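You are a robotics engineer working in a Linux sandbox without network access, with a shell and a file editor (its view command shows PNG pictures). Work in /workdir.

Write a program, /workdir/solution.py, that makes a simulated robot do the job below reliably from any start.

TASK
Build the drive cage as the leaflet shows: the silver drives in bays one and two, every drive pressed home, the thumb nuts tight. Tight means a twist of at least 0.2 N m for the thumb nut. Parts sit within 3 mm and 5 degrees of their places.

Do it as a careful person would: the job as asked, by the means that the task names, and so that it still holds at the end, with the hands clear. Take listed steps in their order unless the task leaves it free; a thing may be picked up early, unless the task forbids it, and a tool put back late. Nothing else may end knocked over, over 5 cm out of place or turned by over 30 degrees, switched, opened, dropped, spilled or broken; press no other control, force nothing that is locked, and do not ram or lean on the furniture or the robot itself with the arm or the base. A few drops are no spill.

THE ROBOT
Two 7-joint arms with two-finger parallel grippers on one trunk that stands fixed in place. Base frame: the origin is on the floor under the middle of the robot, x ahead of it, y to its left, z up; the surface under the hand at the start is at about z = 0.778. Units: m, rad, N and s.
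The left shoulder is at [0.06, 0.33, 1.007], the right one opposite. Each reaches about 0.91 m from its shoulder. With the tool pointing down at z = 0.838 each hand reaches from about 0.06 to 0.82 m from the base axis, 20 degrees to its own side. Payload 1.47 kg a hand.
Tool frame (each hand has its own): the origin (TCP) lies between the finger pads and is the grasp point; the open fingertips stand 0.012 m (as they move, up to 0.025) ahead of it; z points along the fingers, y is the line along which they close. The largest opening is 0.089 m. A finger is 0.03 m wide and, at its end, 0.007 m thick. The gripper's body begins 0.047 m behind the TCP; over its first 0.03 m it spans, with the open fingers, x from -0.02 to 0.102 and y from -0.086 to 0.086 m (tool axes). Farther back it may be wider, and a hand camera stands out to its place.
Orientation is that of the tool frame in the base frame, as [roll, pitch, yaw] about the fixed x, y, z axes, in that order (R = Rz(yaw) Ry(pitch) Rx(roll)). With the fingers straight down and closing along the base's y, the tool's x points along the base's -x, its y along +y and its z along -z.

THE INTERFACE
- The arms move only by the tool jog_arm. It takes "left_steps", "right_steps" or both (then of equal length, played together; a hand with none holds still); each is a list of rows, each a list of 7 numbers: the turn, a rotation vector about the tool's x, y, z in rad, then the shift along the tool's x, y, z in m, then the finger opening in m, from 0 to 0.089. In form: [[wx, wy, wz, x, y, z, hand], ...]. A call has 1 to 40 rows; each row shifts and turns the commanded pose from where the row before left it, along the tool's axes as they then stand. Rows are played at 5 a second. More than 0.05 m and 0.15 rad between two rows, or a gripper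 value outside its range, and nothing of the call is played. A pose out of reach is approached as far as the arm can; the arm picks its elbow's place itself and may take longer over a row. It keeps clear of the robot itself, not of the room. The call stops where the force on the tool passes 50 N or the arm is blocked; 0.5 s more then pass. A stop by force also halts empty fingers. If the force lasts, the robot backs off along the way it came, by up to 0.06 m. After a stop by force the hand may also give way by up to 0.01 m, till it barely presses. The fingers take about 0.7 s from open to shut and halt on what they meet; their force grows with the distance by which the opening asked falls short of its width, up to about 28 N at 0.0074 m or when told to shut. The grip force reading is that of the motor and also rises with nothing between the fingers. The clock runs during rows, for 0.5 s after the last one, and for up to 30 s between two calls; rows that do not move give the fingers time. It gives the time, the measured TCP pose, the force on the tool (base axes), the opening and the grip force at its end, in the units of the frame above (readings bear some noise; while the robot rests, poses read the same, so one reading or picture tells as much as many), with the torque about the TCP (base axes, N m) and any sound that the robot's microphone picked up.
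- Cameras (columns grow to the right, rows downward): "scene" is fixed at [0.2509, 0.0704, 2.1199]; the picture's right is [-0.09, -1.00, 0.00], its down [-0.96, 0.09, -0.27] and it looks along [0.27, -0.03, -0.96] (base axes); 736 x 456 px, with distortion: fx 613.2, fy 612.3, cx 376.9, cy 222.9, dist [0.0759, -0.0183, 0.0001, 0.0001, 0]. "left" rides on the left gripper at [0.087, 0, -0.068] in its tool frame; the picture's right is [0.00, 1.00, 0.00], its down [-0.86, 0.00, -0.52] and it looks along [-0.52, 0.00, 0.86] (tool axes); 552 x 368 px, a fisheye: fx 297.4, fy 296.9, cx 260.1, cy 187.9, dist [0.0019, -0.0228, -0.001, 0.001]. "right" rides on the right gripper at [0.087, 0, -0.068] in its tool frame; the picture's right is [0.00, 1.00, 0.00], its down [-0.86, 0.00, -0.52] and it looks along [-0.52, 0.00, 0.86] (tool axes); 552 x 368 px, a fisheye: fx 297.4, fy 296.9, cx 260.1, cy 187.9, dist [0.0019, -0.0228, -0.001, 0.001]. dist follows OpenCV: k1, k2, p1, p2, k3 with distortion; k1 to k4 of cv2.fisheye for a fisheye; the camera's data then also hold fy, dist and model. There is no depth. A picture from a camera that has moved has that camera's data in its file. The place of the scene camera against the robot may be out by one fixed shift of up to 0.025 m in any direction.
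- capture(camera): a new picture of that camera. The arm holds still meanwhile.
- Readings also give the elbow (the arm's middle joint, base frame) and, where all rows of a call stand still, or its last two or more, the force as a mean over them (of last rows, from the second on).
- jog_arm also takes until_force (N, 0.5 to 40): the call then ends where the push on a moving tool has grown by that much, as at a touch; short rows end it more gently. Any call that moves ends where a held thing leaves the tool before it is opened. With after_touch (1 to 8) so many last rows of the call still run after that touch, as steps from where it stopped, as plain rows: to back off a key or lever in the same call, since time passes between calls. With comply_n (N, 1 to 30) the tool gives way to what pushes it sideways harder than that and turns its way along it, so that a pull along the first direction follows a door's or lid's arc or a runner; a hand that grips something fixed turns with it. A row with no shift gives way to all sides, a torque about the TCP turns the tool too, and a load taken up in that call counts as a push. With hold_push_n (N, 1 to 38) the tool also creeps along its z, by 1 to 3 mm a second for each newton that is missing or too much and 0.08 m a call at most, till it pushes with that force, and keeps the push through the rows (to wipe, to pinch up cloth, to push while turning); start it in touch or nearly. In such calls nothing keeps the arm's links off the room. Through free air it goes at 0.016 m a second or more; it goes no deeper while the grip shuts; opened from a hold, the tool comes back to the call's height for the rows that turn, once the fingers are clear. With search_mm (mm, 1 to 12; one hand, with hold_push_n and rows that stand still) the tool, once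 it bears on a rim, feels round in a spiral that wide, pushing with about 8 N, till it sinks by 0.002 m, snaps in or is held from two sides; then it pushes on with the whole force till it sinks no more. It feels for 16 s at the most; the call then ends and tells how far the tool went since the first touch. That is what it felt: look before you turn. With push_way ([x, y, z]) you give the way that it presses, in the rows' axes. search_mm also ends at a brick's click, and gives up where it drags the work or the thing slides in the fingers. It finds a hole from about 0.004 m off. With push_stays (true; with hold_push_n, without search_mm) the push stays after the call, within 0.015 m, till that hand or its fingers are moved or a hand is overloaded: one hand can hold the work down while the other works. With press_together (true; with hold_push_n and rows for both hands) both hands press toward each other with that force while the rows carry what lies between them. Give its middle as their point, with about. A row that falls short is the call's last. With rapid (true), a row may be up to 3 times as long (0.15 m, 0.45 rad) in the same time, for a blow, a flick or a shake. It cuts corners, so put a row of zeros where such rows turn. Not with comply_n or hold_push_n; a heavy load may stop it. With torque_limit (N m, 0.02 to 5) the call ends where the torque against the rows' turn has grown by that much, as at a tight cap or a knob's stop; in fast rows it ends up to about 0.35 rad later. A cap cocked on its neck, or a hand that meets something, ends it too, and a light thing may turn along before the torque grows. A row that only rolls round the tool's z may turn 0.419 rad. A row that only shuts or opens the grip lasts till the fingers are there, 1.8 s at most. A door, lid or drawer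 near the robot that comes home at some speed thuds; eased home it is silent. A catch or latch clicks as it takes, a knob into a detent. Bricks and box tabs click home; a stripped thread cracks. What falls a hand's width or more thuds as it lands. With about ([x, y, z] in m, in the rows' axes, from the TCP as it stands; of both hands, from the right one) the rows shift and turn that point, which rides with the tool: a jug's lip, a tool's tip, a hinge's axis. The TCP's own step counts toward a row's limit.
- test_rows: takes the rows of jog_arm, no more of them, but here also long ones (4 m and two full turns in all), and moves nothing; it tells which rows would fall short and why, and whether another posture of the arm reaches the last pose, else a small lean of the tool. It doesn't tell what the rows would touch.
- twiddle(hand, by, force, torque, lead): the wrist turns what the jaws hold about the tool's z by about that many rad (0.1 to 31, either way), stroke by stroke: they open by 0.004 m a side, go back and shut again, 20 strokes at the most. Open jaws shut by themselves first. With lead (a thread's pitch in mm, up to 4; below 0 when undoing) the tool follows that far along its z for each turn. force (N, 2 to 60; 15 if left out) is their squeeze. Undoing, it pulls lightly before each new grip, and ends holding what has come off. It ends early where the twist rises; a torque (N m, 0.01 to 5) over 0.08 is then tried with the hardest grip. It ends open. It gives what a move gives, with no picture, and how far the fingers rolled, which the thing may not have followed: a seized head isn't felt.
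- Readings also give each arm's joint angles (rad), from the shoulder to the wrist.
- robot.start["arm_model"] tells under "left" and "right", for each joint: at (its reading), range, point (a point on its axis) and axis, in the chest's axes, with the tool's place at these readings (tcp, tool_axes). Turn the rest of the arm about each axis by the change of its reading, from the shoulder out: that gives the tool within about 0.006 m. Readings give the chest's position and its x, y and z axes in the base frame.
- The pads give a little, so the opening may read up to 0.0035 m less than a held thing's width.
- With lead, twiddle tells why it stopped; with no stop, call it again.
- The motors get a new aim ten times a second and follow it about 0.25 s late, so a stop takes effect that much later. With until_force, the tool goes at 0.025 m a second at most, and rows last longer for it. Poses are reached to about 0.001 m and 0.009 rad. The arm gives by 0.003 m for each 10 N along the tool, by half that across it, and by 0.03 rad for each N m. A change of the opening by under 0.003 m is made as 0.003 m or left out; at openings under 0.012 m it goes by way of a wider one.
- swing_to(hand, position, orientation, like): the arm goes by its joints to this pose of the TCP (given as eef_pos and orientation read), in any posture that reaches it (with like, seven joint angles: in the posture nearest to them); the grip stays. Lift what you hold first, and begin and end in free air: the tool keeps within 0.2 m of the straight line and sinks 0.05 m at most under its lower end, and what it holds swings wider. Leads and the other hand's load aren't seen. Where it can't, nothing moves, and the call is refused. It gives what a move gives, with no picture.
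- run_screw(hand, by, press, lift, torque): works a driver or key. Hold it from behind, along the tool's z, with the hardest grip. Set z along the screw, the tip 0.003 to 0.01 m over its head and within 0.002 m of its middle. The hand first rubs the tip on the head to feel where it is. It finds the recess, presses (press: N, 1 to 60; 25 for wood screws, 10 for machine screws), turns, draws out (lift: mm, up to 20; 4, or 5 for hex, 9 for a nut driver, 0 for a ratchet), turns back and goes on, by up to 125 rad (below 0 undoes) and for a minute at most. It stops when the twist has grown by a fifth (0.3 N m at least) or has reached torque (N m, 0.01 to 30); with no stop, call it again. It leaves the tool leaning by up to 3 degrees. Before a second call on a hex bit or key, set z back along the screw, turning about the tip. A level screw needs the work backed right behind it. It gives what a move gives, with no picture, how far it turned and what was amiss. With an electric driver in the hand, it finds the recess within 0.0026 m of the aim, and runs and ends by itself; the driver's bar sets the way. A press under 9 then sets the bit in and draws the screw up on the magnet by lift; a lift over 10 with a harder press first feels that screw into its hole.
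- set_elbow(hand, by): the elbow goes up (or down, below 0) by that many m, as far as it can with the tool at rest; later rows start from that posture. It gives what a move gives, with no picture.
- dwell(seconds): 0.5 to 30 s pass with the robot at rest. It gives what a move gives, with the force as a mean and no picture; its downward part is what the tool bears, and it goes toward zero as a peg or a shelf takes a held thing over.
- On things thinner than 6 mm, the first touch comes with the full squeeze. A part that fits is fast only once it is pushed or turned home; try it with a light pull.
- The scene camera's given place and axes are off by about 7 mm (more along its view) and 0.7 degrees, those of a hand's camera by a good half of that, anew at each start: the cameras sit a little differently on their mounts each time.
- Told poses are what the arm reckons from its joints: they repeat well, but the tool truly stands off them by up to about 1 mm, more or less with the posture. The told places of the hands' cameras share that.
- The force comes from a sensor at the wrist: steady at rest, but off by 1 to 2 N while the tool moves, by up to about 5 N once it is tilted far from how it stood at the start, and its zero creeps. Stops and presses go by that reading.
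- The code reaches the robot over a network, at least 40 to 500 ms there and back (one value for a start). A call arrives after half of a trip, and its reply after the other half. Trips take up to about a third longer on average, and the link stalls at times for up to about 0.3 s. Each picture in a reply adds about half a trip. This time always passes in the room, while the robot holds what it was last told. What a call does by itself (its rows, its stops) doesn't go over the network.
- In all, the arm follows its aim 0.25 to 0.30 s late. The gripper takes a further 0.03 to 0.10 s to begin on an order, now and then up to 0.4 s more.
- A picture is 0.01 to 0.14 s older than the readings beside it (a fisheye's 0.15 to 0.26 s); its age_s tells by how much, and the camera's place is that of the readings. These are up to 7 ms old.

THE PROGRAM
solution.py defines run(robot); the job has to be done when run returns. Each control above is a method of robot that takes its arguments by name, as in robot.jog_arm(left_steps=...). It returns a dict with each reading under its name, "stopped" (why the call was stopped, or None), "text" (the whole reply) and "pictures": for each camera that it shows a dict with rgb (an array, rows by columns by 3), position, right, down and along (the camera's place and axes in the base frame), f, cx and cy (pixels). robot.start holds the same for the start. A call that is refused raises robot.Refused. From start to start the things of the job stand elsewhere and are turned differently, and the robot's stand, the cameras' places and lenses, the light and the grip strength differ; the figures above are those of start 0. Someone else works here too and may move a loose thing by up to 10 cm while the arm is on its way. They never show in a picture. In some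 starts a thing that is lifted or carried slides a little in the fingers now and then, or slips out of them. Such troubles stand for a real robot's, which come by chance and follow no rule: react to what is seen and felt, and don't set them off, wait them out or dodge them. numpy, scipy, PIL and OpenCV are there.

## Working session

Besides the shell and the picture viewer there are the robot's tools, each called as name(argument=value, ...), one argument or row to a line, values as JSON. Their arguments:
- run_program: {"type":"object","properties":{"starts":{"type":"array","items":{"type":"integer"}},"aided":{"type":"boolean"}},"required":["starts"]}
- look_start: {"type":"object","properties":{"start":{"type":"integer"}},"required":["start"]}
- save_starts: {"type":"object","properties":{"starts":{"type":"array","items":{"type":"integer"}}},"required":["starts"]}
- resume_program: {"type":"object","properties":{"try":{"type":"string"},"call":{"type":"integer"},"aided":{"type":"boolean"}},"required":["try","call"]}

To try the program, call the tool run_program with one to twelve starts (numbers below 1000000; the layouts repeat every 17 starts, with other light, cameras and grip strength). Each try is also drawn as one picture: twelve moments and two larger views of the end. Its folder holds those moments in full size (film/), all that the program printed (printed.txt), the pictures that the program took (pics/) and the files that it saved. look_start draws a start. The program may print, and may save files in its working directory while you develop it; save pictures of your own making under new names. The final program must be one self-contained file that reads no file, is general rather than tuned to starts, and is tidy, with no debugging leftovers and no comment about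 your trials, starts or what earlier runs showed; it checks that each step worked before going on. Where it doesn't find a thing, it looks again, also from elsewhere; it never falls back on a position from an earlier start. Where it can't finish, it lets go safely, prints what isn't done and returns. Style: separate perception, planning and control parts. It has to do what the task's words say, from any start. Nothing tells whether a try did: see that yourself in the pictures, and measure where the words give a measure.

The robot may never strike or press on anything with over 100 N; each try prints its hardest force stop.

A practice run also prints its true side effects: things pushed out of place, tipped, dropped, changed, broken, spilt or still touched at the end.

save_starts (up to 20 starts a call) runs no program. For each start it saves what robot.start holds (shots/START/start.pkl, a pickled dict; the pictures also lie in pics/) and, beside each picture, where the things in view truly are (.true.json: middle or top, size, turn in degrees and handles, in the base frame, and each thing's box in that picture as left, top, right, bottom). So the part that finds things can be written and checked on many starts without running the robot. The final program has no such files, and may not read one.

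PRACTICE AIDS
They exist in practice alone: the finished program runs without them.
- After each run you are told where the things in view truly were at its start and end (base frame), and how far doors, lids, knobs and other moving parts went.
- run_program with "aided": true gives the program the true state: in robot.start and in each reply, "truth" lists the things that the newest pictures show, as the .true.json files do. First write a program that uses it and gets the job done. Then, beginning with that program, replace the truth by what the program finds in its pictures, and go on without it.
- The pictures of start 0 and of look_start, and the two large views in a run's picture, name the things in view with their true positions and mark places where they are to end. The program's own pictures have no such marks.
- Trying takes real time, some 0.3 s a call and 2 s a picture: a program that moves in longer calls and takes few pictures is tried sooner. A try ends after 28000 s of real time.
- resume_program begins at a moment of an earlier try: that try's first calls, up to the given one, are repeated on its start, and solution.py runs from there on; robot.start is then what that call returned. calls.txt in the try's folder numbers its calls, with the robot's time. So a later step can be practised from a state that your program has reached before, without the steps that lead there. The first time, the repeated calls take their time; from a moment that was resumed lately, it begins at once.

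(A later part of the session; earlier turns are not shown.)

View /workdir/pics/a.png

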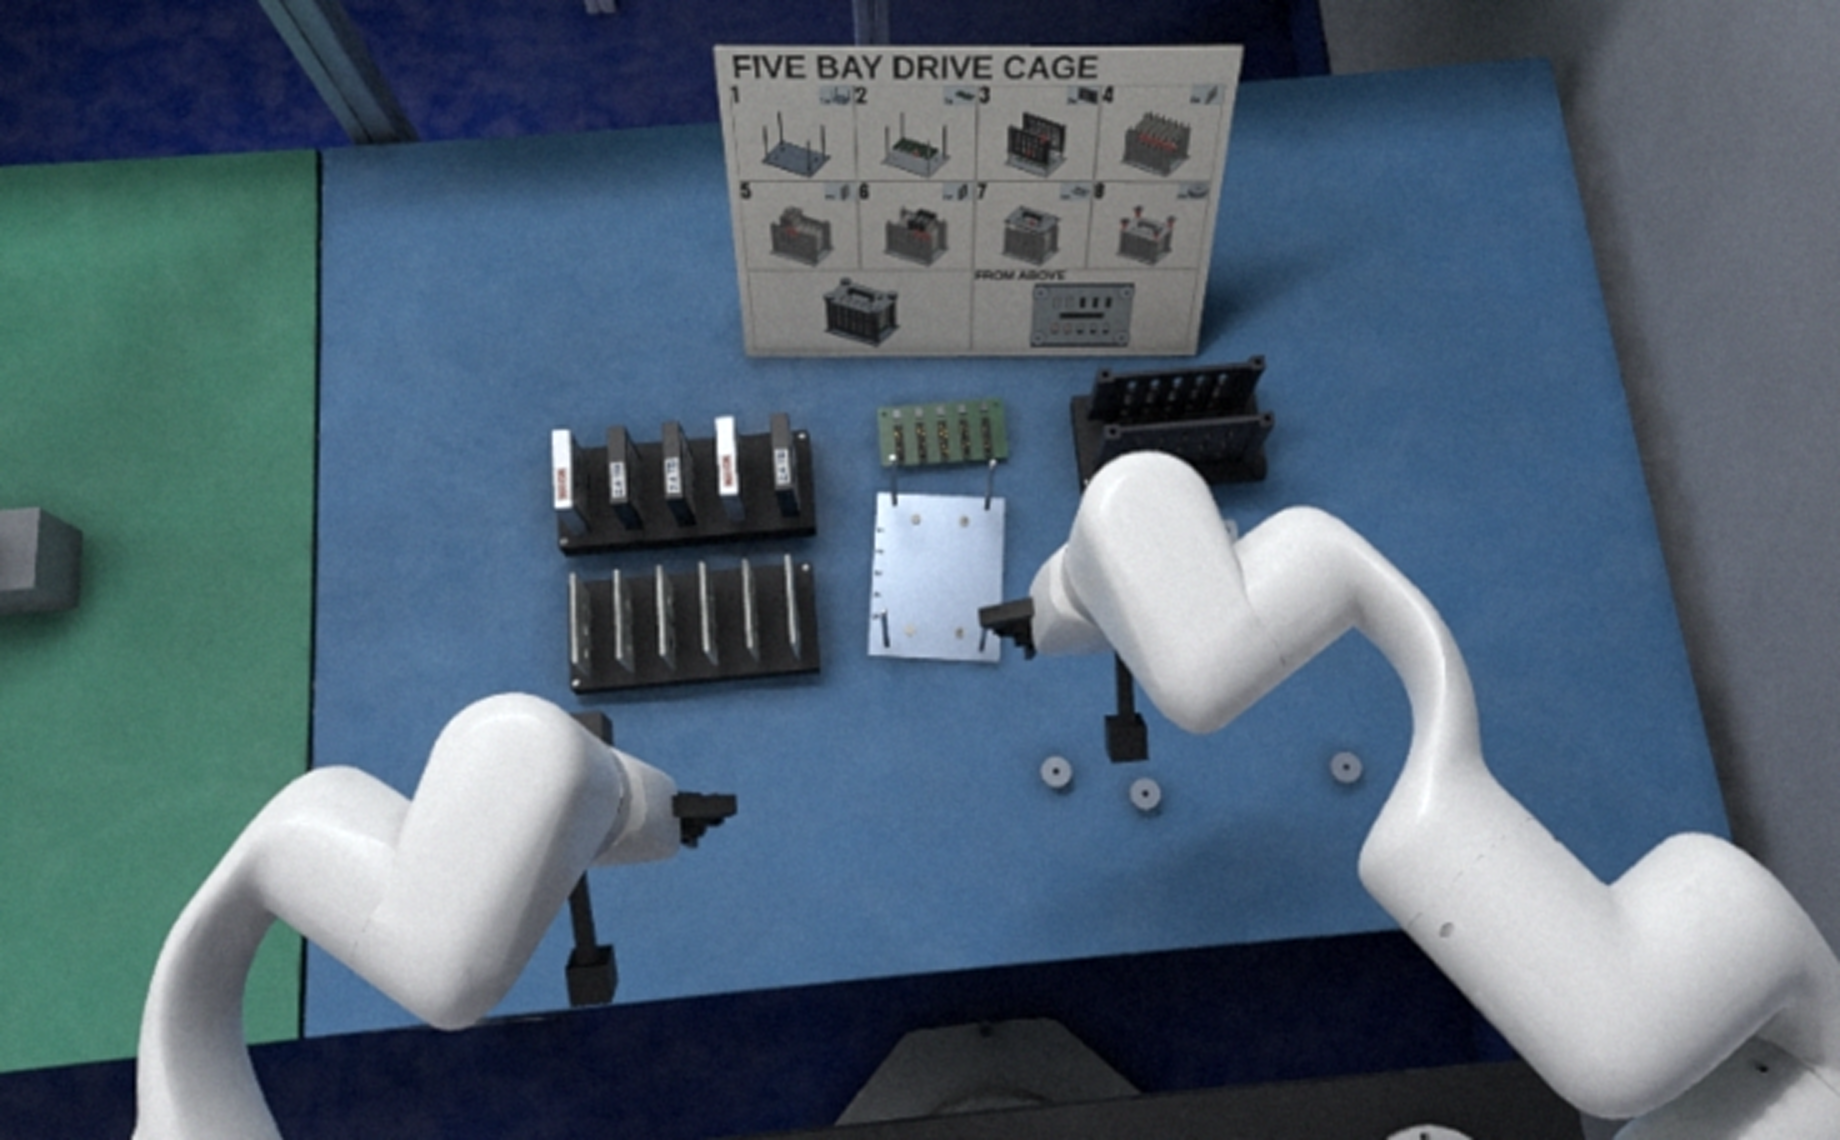

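View /workdir/pics/b.png

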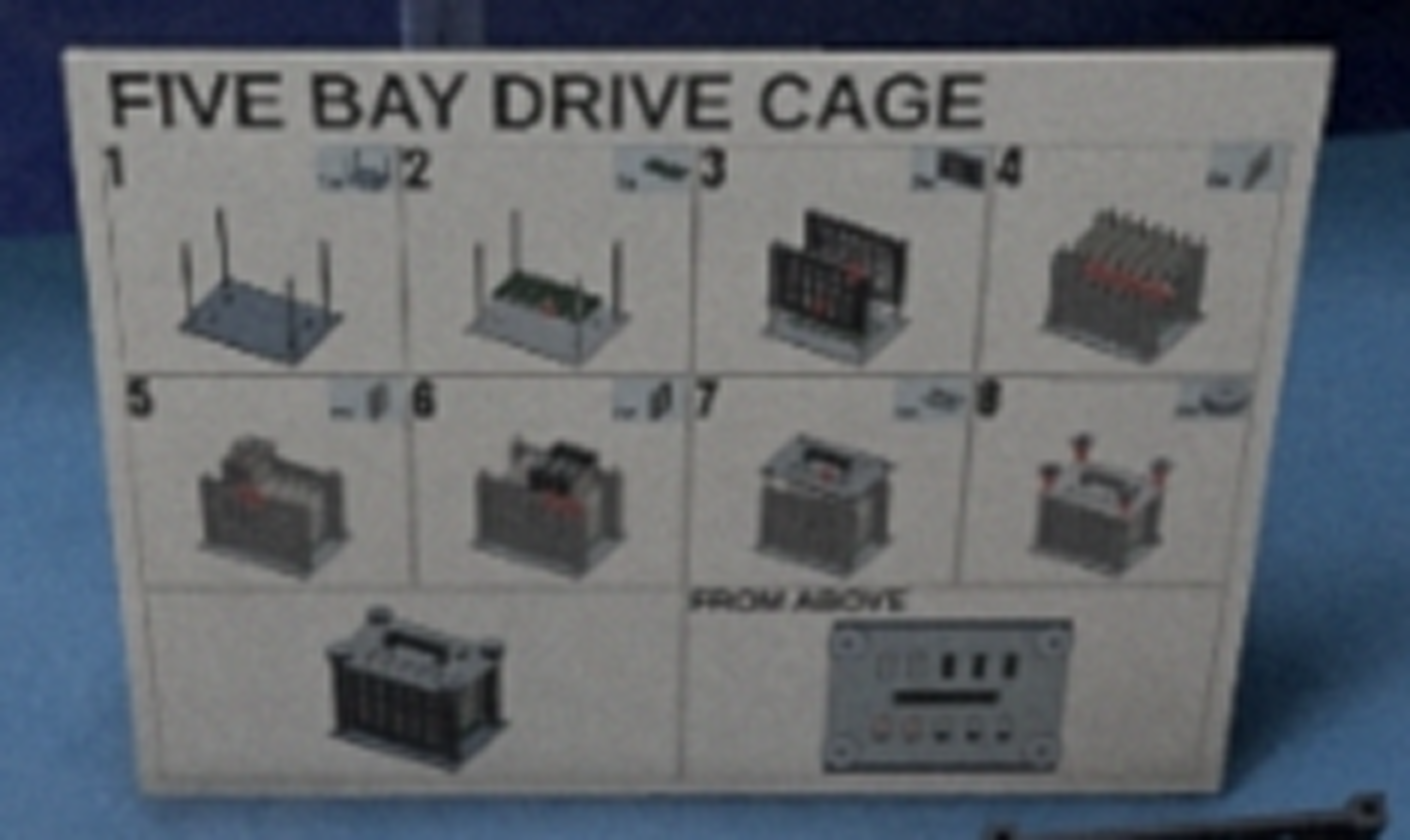

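View /workdir/pics/m0.png

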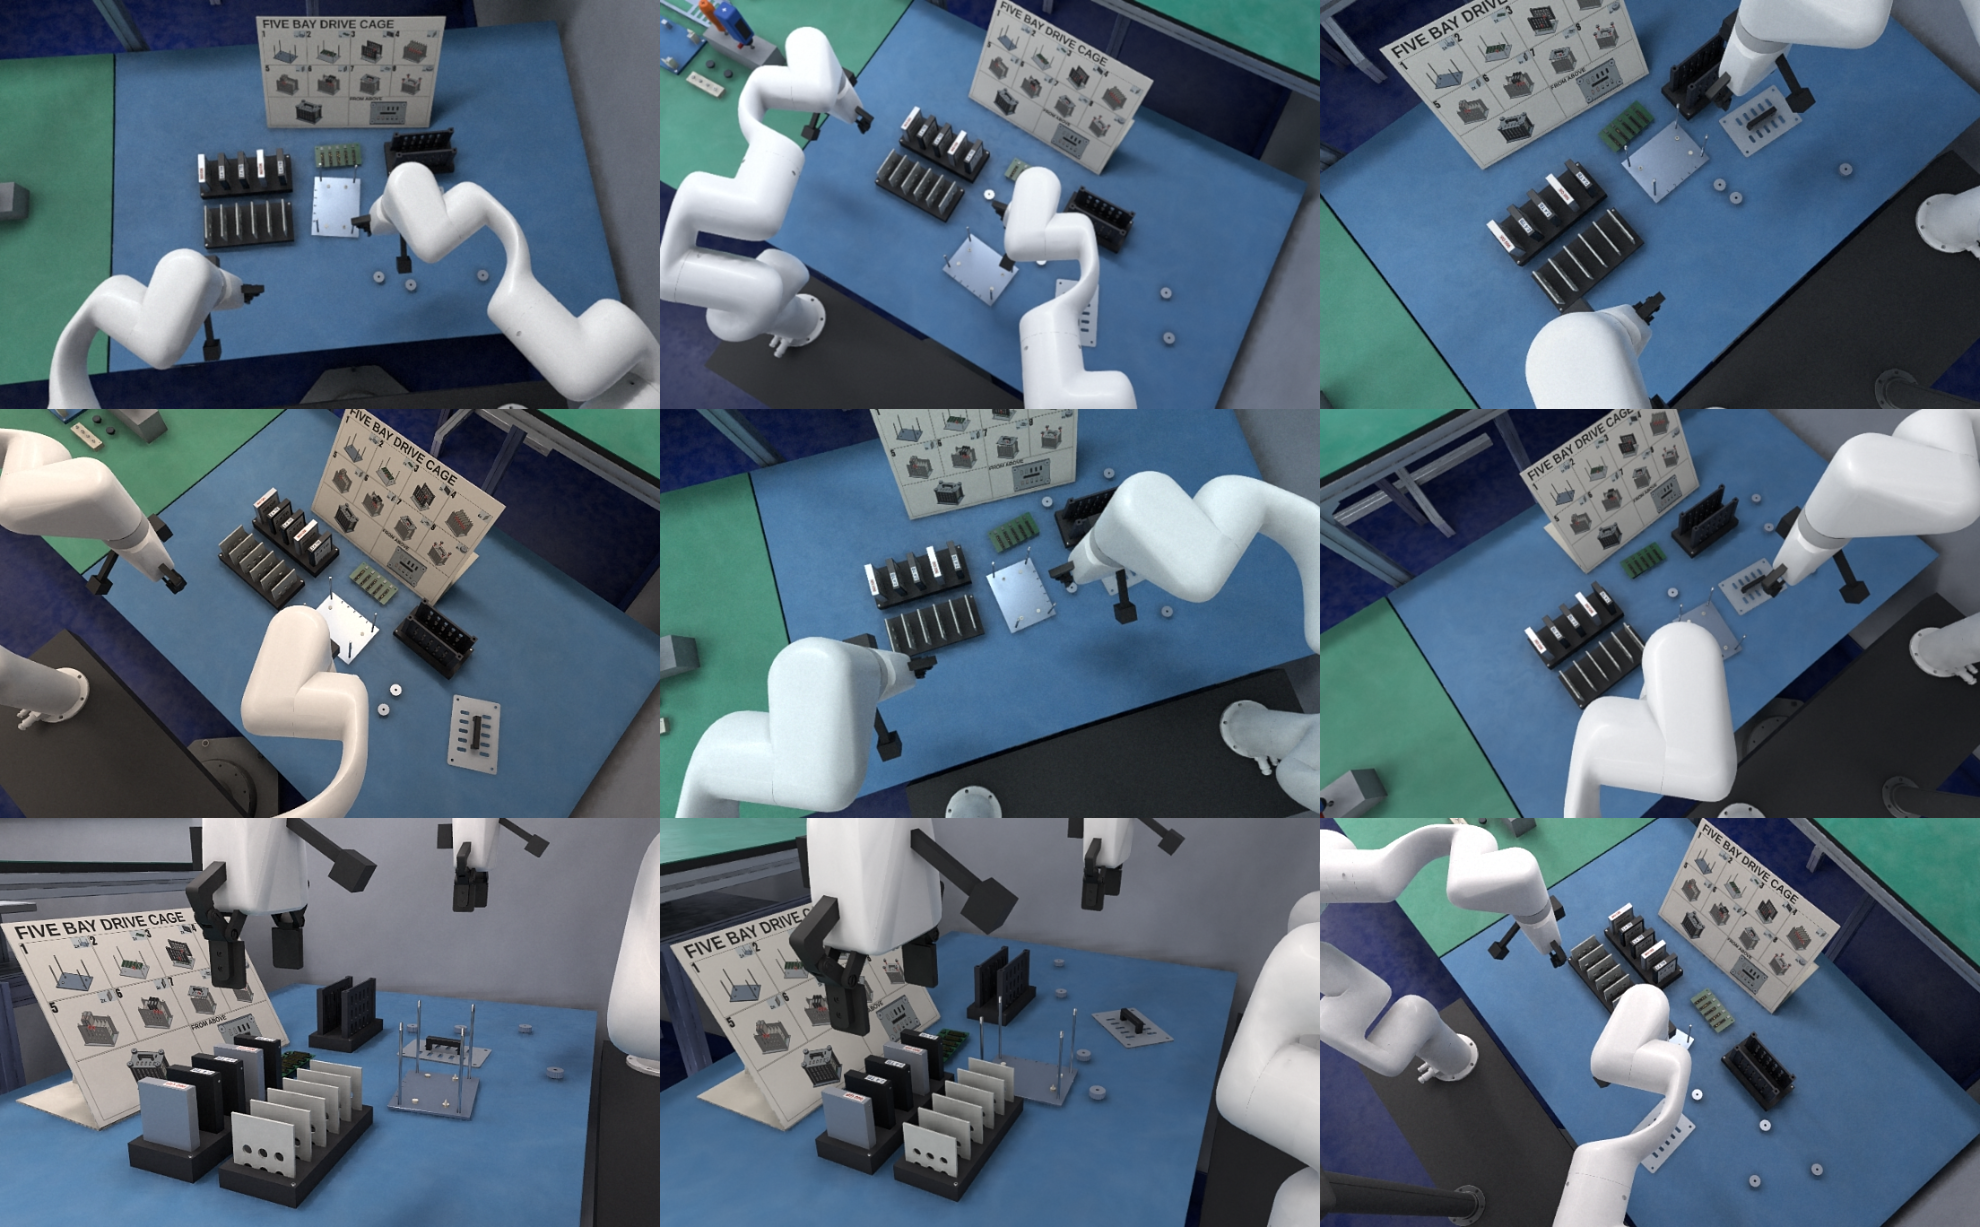

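View /workdir/pics/m1.png

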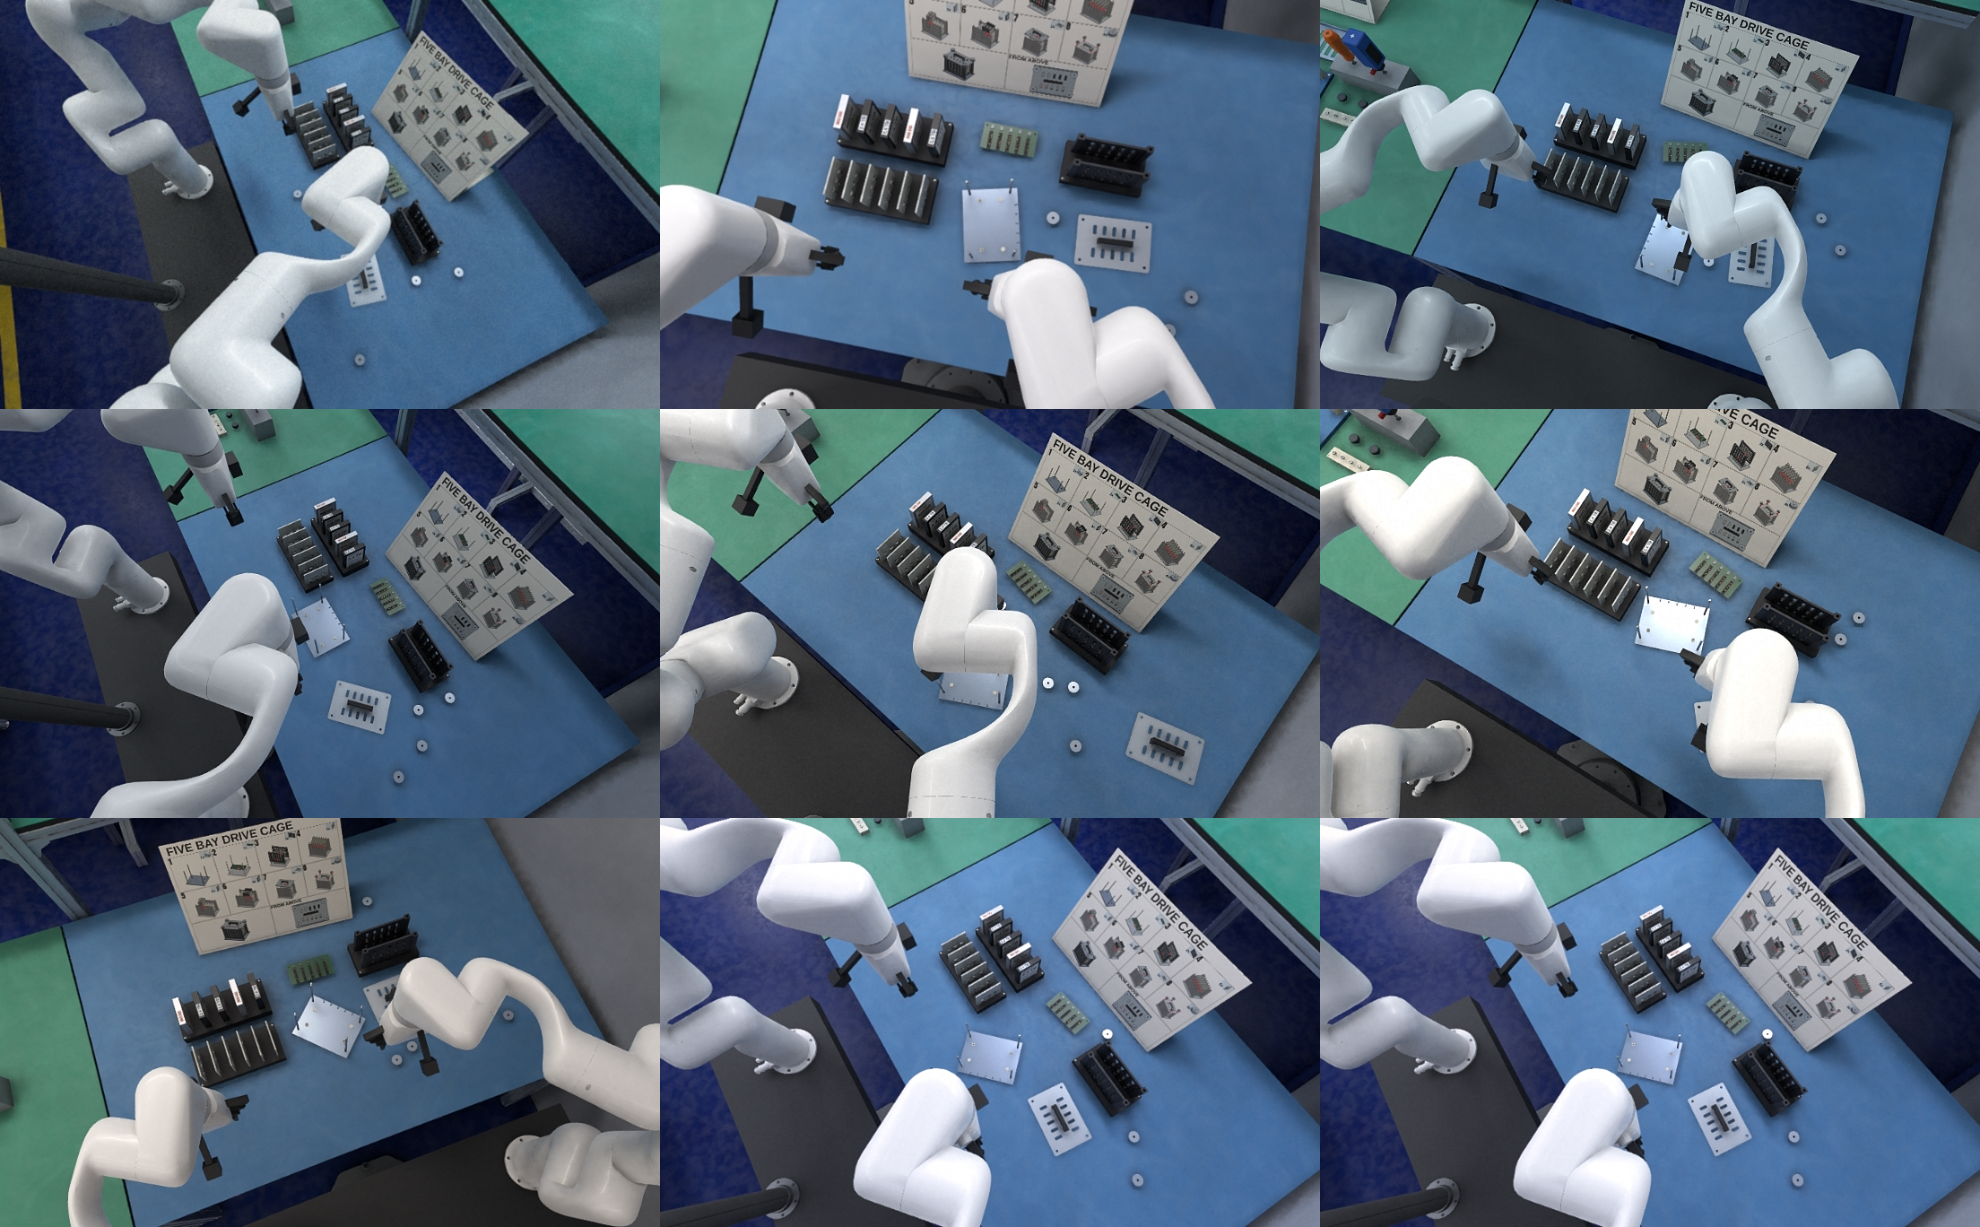

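```bash
cd /workdir; python3 -c "
import cv2, numpy as np, json
a=cv2.imread('shots/6/pics/000_scene.png'); cv2.imwrite('pics/a.png',cv2.resize(a[100:456,0:660],None,fx=3,fy=3,interpolation=cv2.INTER_CUBIC))
ims=[cv2.imread(f'shots/{i}/pics/000_{c}.png') for i in range(6) for c in ('left','right')]
print([im.shape for im in ims])
cv2.imwrite('pics/m0.png',np.vstack([np.hstack([ims[r*4+c] for c in range(4)]) for r in range(3)]))
import pickle
for i in range(17):
    s=pickle.load(open(f'shots/{i}/start.pkl','rb'))
    print(i,s['left_eef_pos'],s['right_eef_pos'],s['left_orientation'],s['right_orientation'],s['chest position'],s['left']['f'],s['right']['f'],s['scene']['position'], s['left_joint angles'], s['right_joint angles'])
"; grep -l nut shots/*/pics/*.true.json | head; grep -h -o '"name": "[a-z ]*"' shots/*/pics/*.true.json | sort | uniq -c
```

```text
[(368, 552, 3), (368, 552, 3), (368, 552, 3), (368, 552, 3), (368, 552, 3), (368, 552, 3), (368, 552, 3), (368, 552, 3), (368, 552, 3), (368, 552, 3), (368, 552, 3), (368, 552, 3)]
     51 "name": "backplane"
     51 "name": "cage cover"
     51 "name": "cage floor"
    153 "name": "disk drive"
    306 "name": "divider"
    102 "name": "flash drive"
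    102 "name": "grooved wall"Traceback (most recent call last):
  File "<string>", line 10, in <module>
    print(i,s['left_eef_pos'],s['right_eef_pos'],s['left_orientation'],s['right_orientation'],s['chest position'],s['left']['f'],s['right']['f'],s['scene']['position'], s['left_joint angles'], s['right_joint angles'])
                                                                                                                  ~^^^^^^^^
KeyError: 'left'
```

View /workdir/pics/a.png

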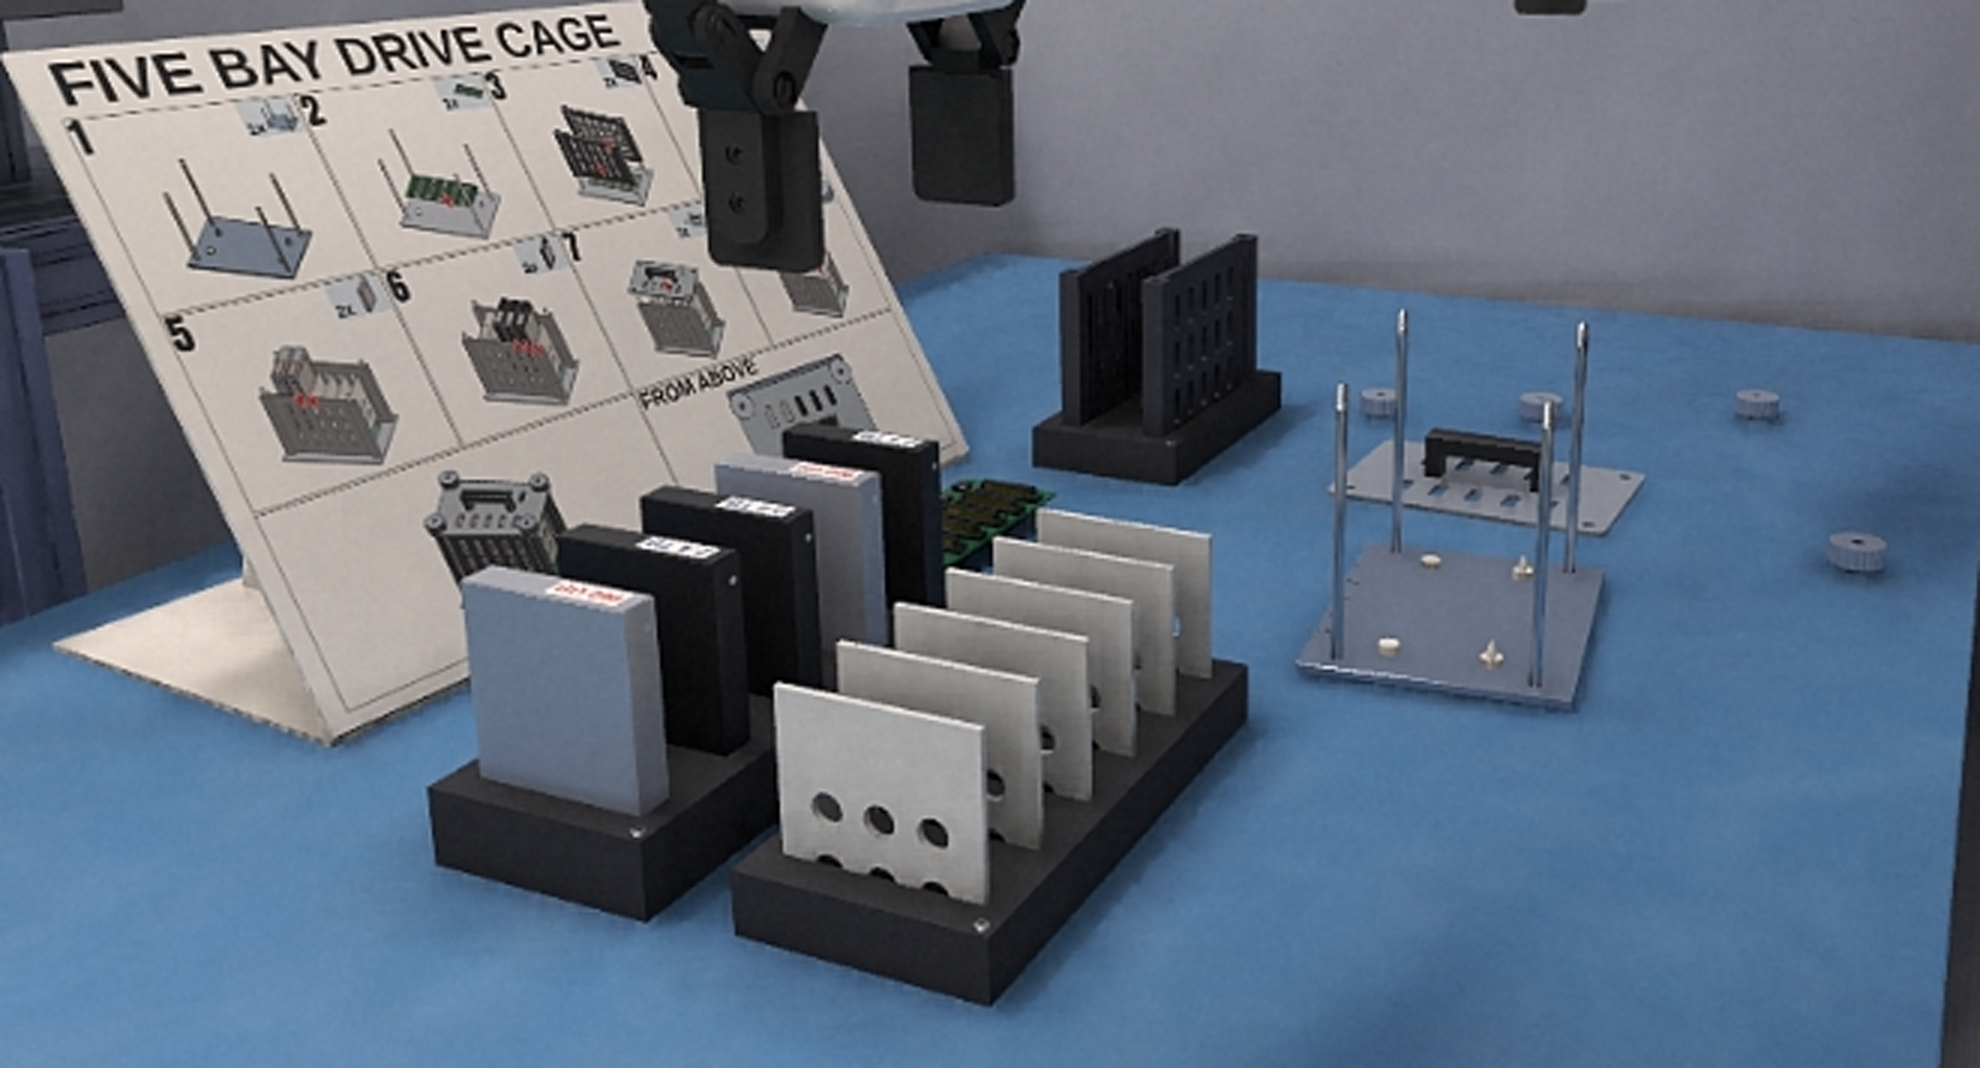

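View /workdir/pics/m0.png

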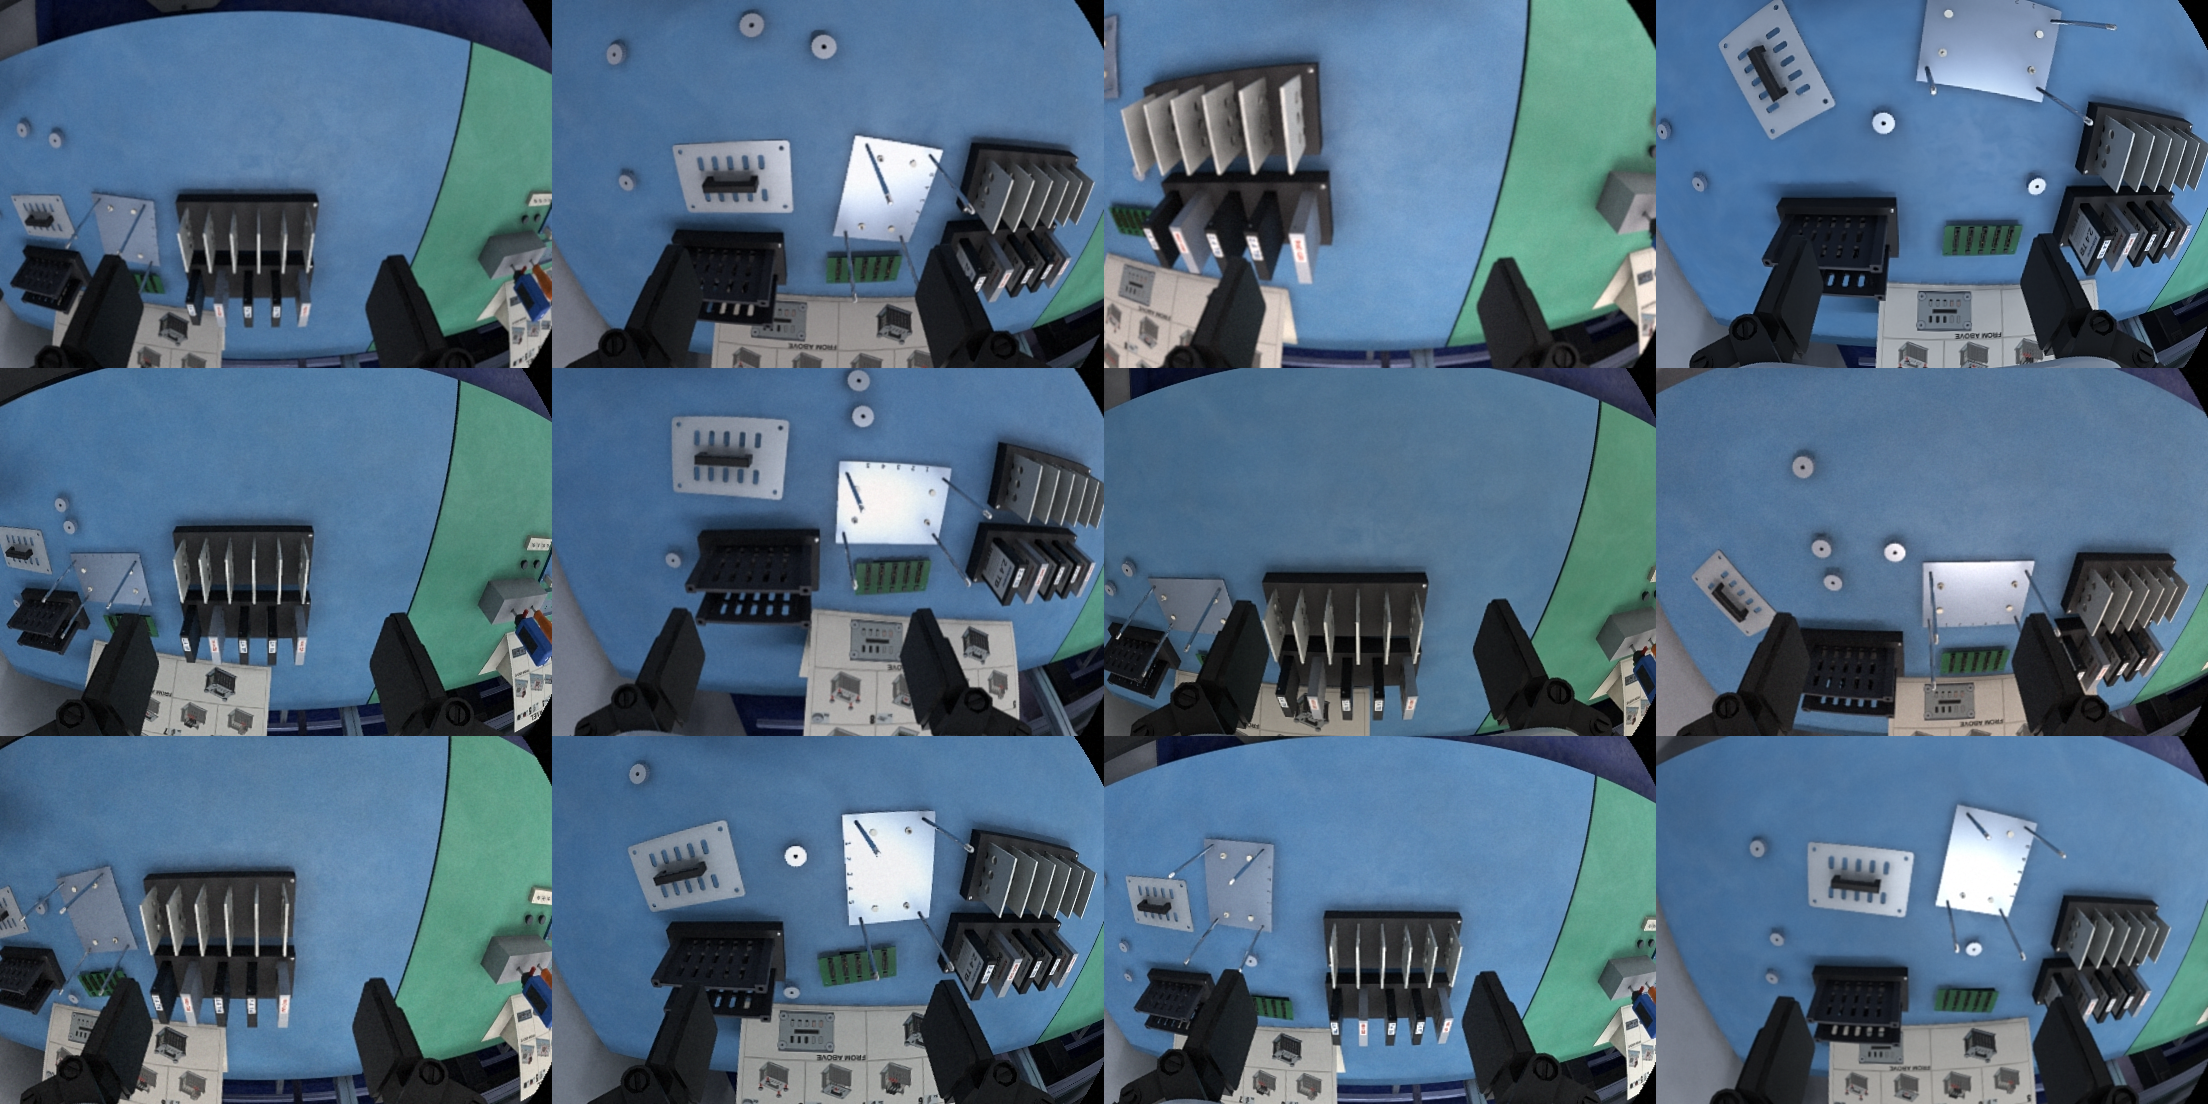

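look_start(
  start=2,
)

```text
t: 0.0
left_eef_pos: [0.329, 0.3256, 1.129]
left_orientation: [-3.138, -0.002, -3.14]
left_wrist_force: [0.0, 0.0, 0.0]
left_wrist_torque: [0.0, 0.0, 0.0]
left_width: 0.0887
left_finger_force: 0.2
left_joint angles: [1.045, -0.887, -0.538, 2.124, -0.417, 1.805, -2.559]
left_elbow: [-0.0161, 0.515, 1.2272]
right_eef_pos: [0.4971, -0.0783, 1.072]
right_orientation: [3.141, 0.0, 3.142]
right_wrist_force: [0.0, 0.0, 0.0]
right_wrist_torque: [0.0, 0.0, 0.0]
right_width: 0.0887
right_finger_force: 0.0
right_joint angles: [0.108, 0.098, 0.442, 1.635, -0.042, 1.419, -2.588]
right_elbow: [0.1329, -0.2999, 1.2941]
chest position: [0.0, 0.0, 1.007]
chest axes: [[1.0, 0.0, 0.0], [0.0, 1.0, 0.0], [0.0, 0.0, 1.0]]
pictures: runs/002_start2/pics/000_scene.png, runs/002_start2/pics/000_right.png, runs/002_start2/pics/000_left.png
```

```bash
cd /workdir; mkdir -p dev; cat > dev/cam.py <<'EOF'
import numpy as np, cv2, json, pickle
class Cam:
    def __init__(s, p):
        s.p=np.array(p['position'],float)
        R=np.array([p['right'],p['down'],p['along']],float).T
        u,_,vt=np.linalg.svd(R); s.R=u@vt
        s.K=np.array([[p['f'],0,p['cx']],[0,p.get('fy',p['f']),p['cy']],[0,0,1]])
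        s.d=np.array(p['dist'],float); s.fish=p['model']=='fisheye'; s.rgb=p.get('rgb')
    def proj(s,P):
        P=np.asarray(P,float); q=(P.reshape(-1,3)-s.p)@s.R
        if s.fish:
            r=np.hypot(q[:,0],q[:,1]); t=np.arctan2(r,q[:,2]); t2=t*t
            k=t*(1+t2*(s.d[0]+t2*(s.d[1]+t2*(s.d[2]+t2*s.d[3]))))/np.maximum(r,1e-12)
            uv=np.c_[q[:,0]*k*s.K[0,0]+s.K[0,2],q[:,1]*k*s.K[1,1]+s.K[1,2]]
        else:
            uv=cv2.projectPoints(q,np.zeros(3),np.zeros(3),s.K,s.d)[0].reshape(-1,2)
        return uv.reshape(P.shape[:-1]+(2,))
    def ray(s,uv):
        uv=np.asarray(uv,float).reshape(-1,1,2)
        n=(cv2.fisheye.undistortPoints(uv,s.K,s.d) if s.fish else cv2.undistortPoints(uv,s.K,s.d)).reshape(-1,2)
        v=np.c_[n,np.ones(len(n))]@s.R.T
        return v/np.linalg.norm(v,axis=1)[:,None]
    def onz(s,uv,z):
        v=s.ray(uv); return s.p+v*((z-s.p[2])/v[:,2])[:,None]
def load(png):
    p=json.load(open(png[:-4]+'.json')); p['rgb']=cv2.imread(png)[:,:,::-1].copy(); return Cam(p)
def tri(cams,uvs):
    A=np.zeros((3,3));b=np.zeros(3)
    for c,uv in zip(cams,uvs):
        v=c.ray(uv)[0]; M=np.eye(3)-np.outer(v,v); A+=M;b+=M@c.p
    return np.linalg.solve(A,b)
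EOF
python3 -c "
import sys; sys.path.insert(0,'dev')
from cam import *
np.set_printoptions(precision=3,suppress=True)
for i in range(17):
    s=pickle.load(open(f'shots/{i}/start.pkl','rb')); P=s['pictures']
    print(i,s['left_eef_pos'],s['right_eef_pos'],s['left_orientation'],s['right_orientation'],P['left']['f'],P['right']['f'],P['scene']['position'], s['left_joint angles'], s['right_joint angles'])
c=load('shots/0/pics/000_scene.png')
b=c.onz([[298,141],[478,141]],0.778); print(b,np.linalg.norm(b[0]-b[1]))
for z in (0.95,1.0,1.02,1.05):
    b=c.onz([[286,18],[497,18]],z); print(b,np.linalg.norm(b[0]-b[1]))
c=load('shots/2/pics/000_scene.png')
print(c.onz(np.array([[1483-1320,168],[1647-1320,72],[1720-1320,185],[1736-1320,198],[1845-1320,169]])*736/660,0.785))
"
```

```text
0 [0.3815, 0.2628, 1.1033] [0.4984, -0.072, 1.043] [3.142, 0.0, 3.141] [3.14, -0.002, 3.14] 297.4 297.4 [0.251 0.07  2.12 ] [1.255, -0.728, -0.677, 2.091, -0.431, 1.649, -2.463] [0.152, 0.108, 0.405, 1.702, -0.042, 1.34, -2.578]
1 [0.4949, 0.4029, 1.0263] [0.4557, -0.0828, 1.0401] [3.141, 0.0, -3.141] [-3.141, 0.0, 3.141] 297.4 297.4 [ 0.155 -0.187  2.162] [-1.442, -0.339, 1.122, 1.998, 0.316, 1.309, 2.714] [0.466, -0.044, 0.091, 1.88, 0.003, 1.306, -2.585]
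2 [0.329, 0.3256, 1.129] [0.4971, -0.0783, 1.072] [-3.138, -0.002, -3.14] [3.141, 0.0, 3.142] 297.4 297.4 [0.326 0.266 1.791] [1.045, -0.887, -0.538, 2.124, -0.417, 1.805, -2.559] [0.108, 0.098, 0.442, 1.635, -0.042, 1.419, -2.588]
3 [0.4058, 0.2232, 1.0277] [0.4398, -0.1454, 1.0373] [3.14, 0.005, 3.14] [-3.138, 0.002, 3.141] 297.4 297.4 [ 0.369 -0.289  1.811] [1.429, -0.693, -0.855, 2.227, -0.513, 1.431, -2.361] [1.473, -0.325, -0.888, 2.035, -0.264, 1.325, -2.464]
4 [0.384, 0.3505, 1.1006] [0.4622, -0.0212, 1.061] [-3.138, 0.003, -3.142] [-3.141, 0.0, -3.142] 297.4 297.4 [0.331 0.195 1.786] [1.023, -0.768, -0.688, 2.108, -0.457, 1.66, -2.698] [0.452, 0.098, 0.216, 1.656, -0.021, 1.389, -2.471]
5 [0.3533, 0.2993, 1.1157] [0.3916, 0.0052, 1.1181] [-3.142, 0.0, -3.14] [-3.141, 0.0, 3.139] 297.4 297.4 [0.294 0.363 1.748] [1.414, -0.977, -0.675, 2.098, -0.571, 1.852, -2.325] [0.712, -0.007, 0.079, 1.616, 0.0, 1.532, -2.351]
6 [0.4659, 0.4113, 1.0331] [0.3834, -0.0798, 1.0601] [3.141, 0.002, 3.14] [3.138, 0.0, 3.14] 297.4 297.4 [0.181 0.831 1.133] [-1.405, -0.471, 1.0, 2.066, 0.401, 1.361, 2.595] [0.747, -0.241, -0.079, 2.026, -0.017, 1.354, -2.466]
7 [0.4298, 0.4698, 1.1185] [0.3907, -0.0328, 1.0888] [3.141, 0.0, -3.141] [-3.141, -0.002, 3.14] 297.4 297.4 [0.165 0.81  1.317] [-1.129, -0.342, 0.616, 1.878, 0.195, 1.546, 2.597] [0.623, -0.113, 0.101, 1.817, 0.012, 1.44, -2.417]
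8 [0.3787, 0.2662, 1.0796] [0.3852, -0.072, 1.1086] [-3.141, 0.0, 3.142] [3.141, 0.0, 3.14] 297.4 297.4 [ 0.211 -0.312  2.127] [1.175, -0.728, -0.658, 2.178, -0.419, 1.578, -2.494] [0.672, -0.206, -0.002, 1.854, 0.0, 1.494, -2.47]
9 [0.3966, 0.2388, 1.0422] [0.4538, -0.0913, 1.0296] [-3.14, 0.002, -3.142] [3.141, 0.0, 3.141] 297.4 297.4 [ 0.319 -0.294  1.778] [1.417, -0.766, -0.826, 2.218, -0.534, 1.508, -2.351] [0.45, -0.063, 0.093, 1.93, 0.005, 1.272, -2.601]
10 [0.3852, 0.2563, 1.1016] [0.3854, -0.0685, 1.0893] [-3.141, 0.0, 3.142] [-3.142, 0.0, 3.142] 297.4 297.4 [ 0.377 -0.019  1.817] [1.33, -0.742, -0.712, 2.08, -0.461, 1.656, -2.423] [0.668, -0.204, 0.007, 1.908, 0.002, 1.44, -2.466]
11 [0.3823, 0.2613, 1.0607] [0.3723, -0.1216, 1.1136] [-3.141, 0.0, 3.142] [3.141, 0.0, 3.14] 297.4 297.4 [ 0.074 -0.152  2.125] [1.395, -0.852, -0.777, 2.208, -0.557, 1.611, -2.347] [1.026, -0.36, -0.346, 1.957, -0.12, 1.527, -2.435]
12 [0.3968, 0.2394, 1.0816] [0.3563, -0.1619, 1.1023] [-3.14, 0.002, -3.14] [-3.142, 0.0, -3.142] 297.4 297.4 [ 0.361 -0.363  1.758] [0.621, -0.461, -0.278, 2.133, -0.122, 1.452, -2.754] [1.121, -0.52, -0.44, 2.082, -0.213, 1.538, -2.402]
13 [0.388, 0.3666, 1.1081] [0.3867, -0.0622, 1.0932] [3.141, 0.0, -3.141] [-3.142, 0.0, 3.141] 297.4 297.4 [ 0.233 -0.242  1.872] [-1.1, -0.684, 0.648, 2.073, 0.393, 1.639, 2.601] [0.621, -0.188, 0.058, 1.88, 0.01, 1.449, -2.464]
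14 [0.4606, 0.3004, 1.0303] [0.4482, -0.1166, 1.0558] [-3.138, 0.002, -3.14] [-3.141, 0.0, -3.142] 297.4 297.4 [ 0.332 -0.05   1.809] [0.922, -0.367, -0.731, 2.124, -0.248, 1.302, -2.847] [0.649, -0.126, -0.136, 1.923, -0.017, 1.342, -2.623]
15 [0.3456, 0.3081, 1.1091] [0.3806, -0.0912, 1.089] [3.14, -0.003, 3.141] [-3.142, -0.002, -3.141] 297.4 297.4 [0.143 0.153 2.133] [0.97, -0.798, -0.529, 2.168, -0.372, 1.691, -2.606] [0.784, -0.265, -0.122, 1.965, -0.031, 1.442, -2.471]
16 [0.4154, 0.2052, 1.0793] [0.3768, -0.1081, 1.086] [3.141, 0.0, -3.14] [-3.14, -0.002, 3.138] 297.4 297.4 [ 0.424 -0.181  1.799] [1.489, -0.607, -0.841, 2.042, -0.44, 1.536, -2.381] [0.986, -0.326, -0.309, 2.011, -0.099, 1.443, -2.435]
[[ 0.848  0.202  0.778]
 [ 0.809 -0.221  0.778]] 0.4243633758157679
[[ 1.061  0.193  0.95 ]
 [ 1.018 -0.262  0.95 ]] 0.45731549865029597
[[ 1.026  0.188  1.   ]
 [ 0.985 -0.248  1.   ]] 0.43777043075345445
[[ 1.012  0.186  1.02 ]
 [ 0.972 -0.242  1.02 ]] 0.42995240359471787
[[ 0.992  0.183  1.05 ]
 [ 0.953 -0.234  1.05 ]] 0.41822536285661305
[[ 0.811  0.344  0.785]
 [ 0.75  -0.073  0.785]
 [ 0.444 -0.016  0.785]
 [ 0.4   -0.022  0.785]
 [ 0.292 -0.242  0.785]]
```

```bash
cd /workdir; cat > dev/exlib.py <<'EOF'
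import numpy as np, cv2, time
from scipy.spatial.transform import Rotation as Rot
np.set_printoptions(precision=4,suppress=True,linewidth=200)
DOWN=np.diag([-1.,1,-1])
def Rz(a): return Rot.from_euler('z',a).as_matrix()
def Ry(a): return Rot.from_euler('y',a).as_matrix()
def Rx(a): return Rot.from_euler('x',a).as_matrix()
def ori(yaw=0,pitch=0,roll=0): return Rz(np.radians(yaw))@Ry(np.radians(-pitch))@Rx(np.radians(roll))@DOWN
CAMP=np.array([0.087,0,-0.068]); CAMA=np.array([-0.517,0,0.856])
class Arm:
    def __init__(s,robot,side):
        s.r=robot; s.side=side; s.take(robot.start); s.w=min(0.089,s.width)
    def take(s,r):
        s.last=r; k=s.side+'_'
        s.p=np.array(r[k+'eef_pos']); s.R=Rot.from_euler('xyz',r[k+'orientation']).as_matrix()
        s.width=r[k+'width']; s.F=np.array(r[k+'wrist_force']); s.T=np.array(r[k+'wrist_torque']); s.q=r[k+'joint angles']
    def rows(s,p0,R0,p,R,w,step=0.04,turn=0.12):
        rv=Rot.from_matrix(R0.T@R).as_rotvec()
        n=int(max(1,np.ceil(np.linalg.norm(p-p0)/step),np.ceil(np.linalg.norm(rv)/turn)))
        out=[]
        for i in range(n):
            Ri=R0@Rot.from_rotvec(rv*i/n).as_matrix()
            out.append([float(v) for v in (*(rv/n),*(Ri.T@(p-p0)/n),w)])
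        return out
    def go(s,p=None,R=None,w=None,step=0.04,turn=0.12,still=0,verbose=True,**kw):
        p=s.p if p is None else np.array(p,float); R=s.R if R is None else R
        if w is not None: s.w=w
        rows=s.rows(s.p,s.R,p,R,s.w,step,turn)+[[0,0,0,0,0,0,s.w]]*still
        for i in range(0,len(rows),40):
            t=time.time()
            r=s.r.jog_arm(**{s.side+'_steps':rows[i:i+40]},**kw); s.take(r)
        if verbose: print(s.side,'go',p,'err mm',(s.p-p)*1000,'rot mrad',Rot.from_matrix(s.R@R.T).as_rotvec()*1000,'w',s.width,'F',s.F,'T',s.T,'stop',r['stopped'],'t',r['t'],list(r['pictures']),round(time.time()-t,2))
        return r
    def look(s,P,d,R,name=None):
        s.go(np.array(P)-R@(CAMP+d*CAMA),R)
        return s.shot(name)
    def shot(s,name=None):
        r=s.r.capture(camera=s.side); pic=r['pictures'][s.side]
        print('shot',name)
        return pic
EOF
cat dev/exlib.py > solution.py; cat >> solution.py <<'EOF'
def run(robot):
    L=Arm(robot,'left'); A=Arm(robot,'right')
    r=A.go(A.p+[0,0,0.01]); print(r['text']); print(r.keys())
    b0=np.array([0.811,0.344,0.778]); b1=np.array([0.75,-0.073,0.778]); u=(b1-b0); back=np.array([0.989,-0.145,0])
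    up=back*0.149+np.array([0,0,0.257])
    R=ori(-8,28)
    for a,h in ((0.8,0.7),(0.5,0.7),(0.2,0.7),(0.2,0.45),(0.5,0.45),(0.8,0.45)):
        A.look(b0+u*a+up*h,0.17,R,'leaf')
    A.look(b0+u*0.74+up*0.17,0.2,ori(-8,15),'leaf')
    A.go([0.5,0.04,1.03],ori())
    A.look([0.547,0.038,0.79],0.25,ori(0,-20),'floor')
    A.look([0.662,0.052,0.79],0.23,ori(0,-20),'bp')
    A.go([0.662,0.052,0.87],ori(0,0)); A.shot('bp near')
    A.go([0.662,0.052,0.99],ori(0,0))
    A.go([0.65,-0.145,0.99],ori(0,0))
    A.look([0.63,-0.145,0.89],0.14,ori(0,-20),'walls')
    A.go([0.58,-0.145,0.94],ori(0,0)); A.shot('walls')
    A.go([0.604,-0.145,0.94],ori(90,0)); A.shot('walls')
    A.go([0.50,-0.18,0.94],ori(0,0))
    A.look([0.481,-0.18,0.79],0.15,ori(0,-20),'cover')
    A.go([0.33,-0.242,0.86],ori(0,0)); A.shot('nut')
    A.go([0.28,-0.242,0.83],ori(0,20)); A.shot('nut')
    A.go([0.4,-0.3,1.0],ori(0,0))
    L.go([0.49,0.295,0.92],ori()); L.shot('div')
    L.go([0.615,0.295,0.94],ori()); L.shot('drv')
EOF
```

```text
(no output)
```

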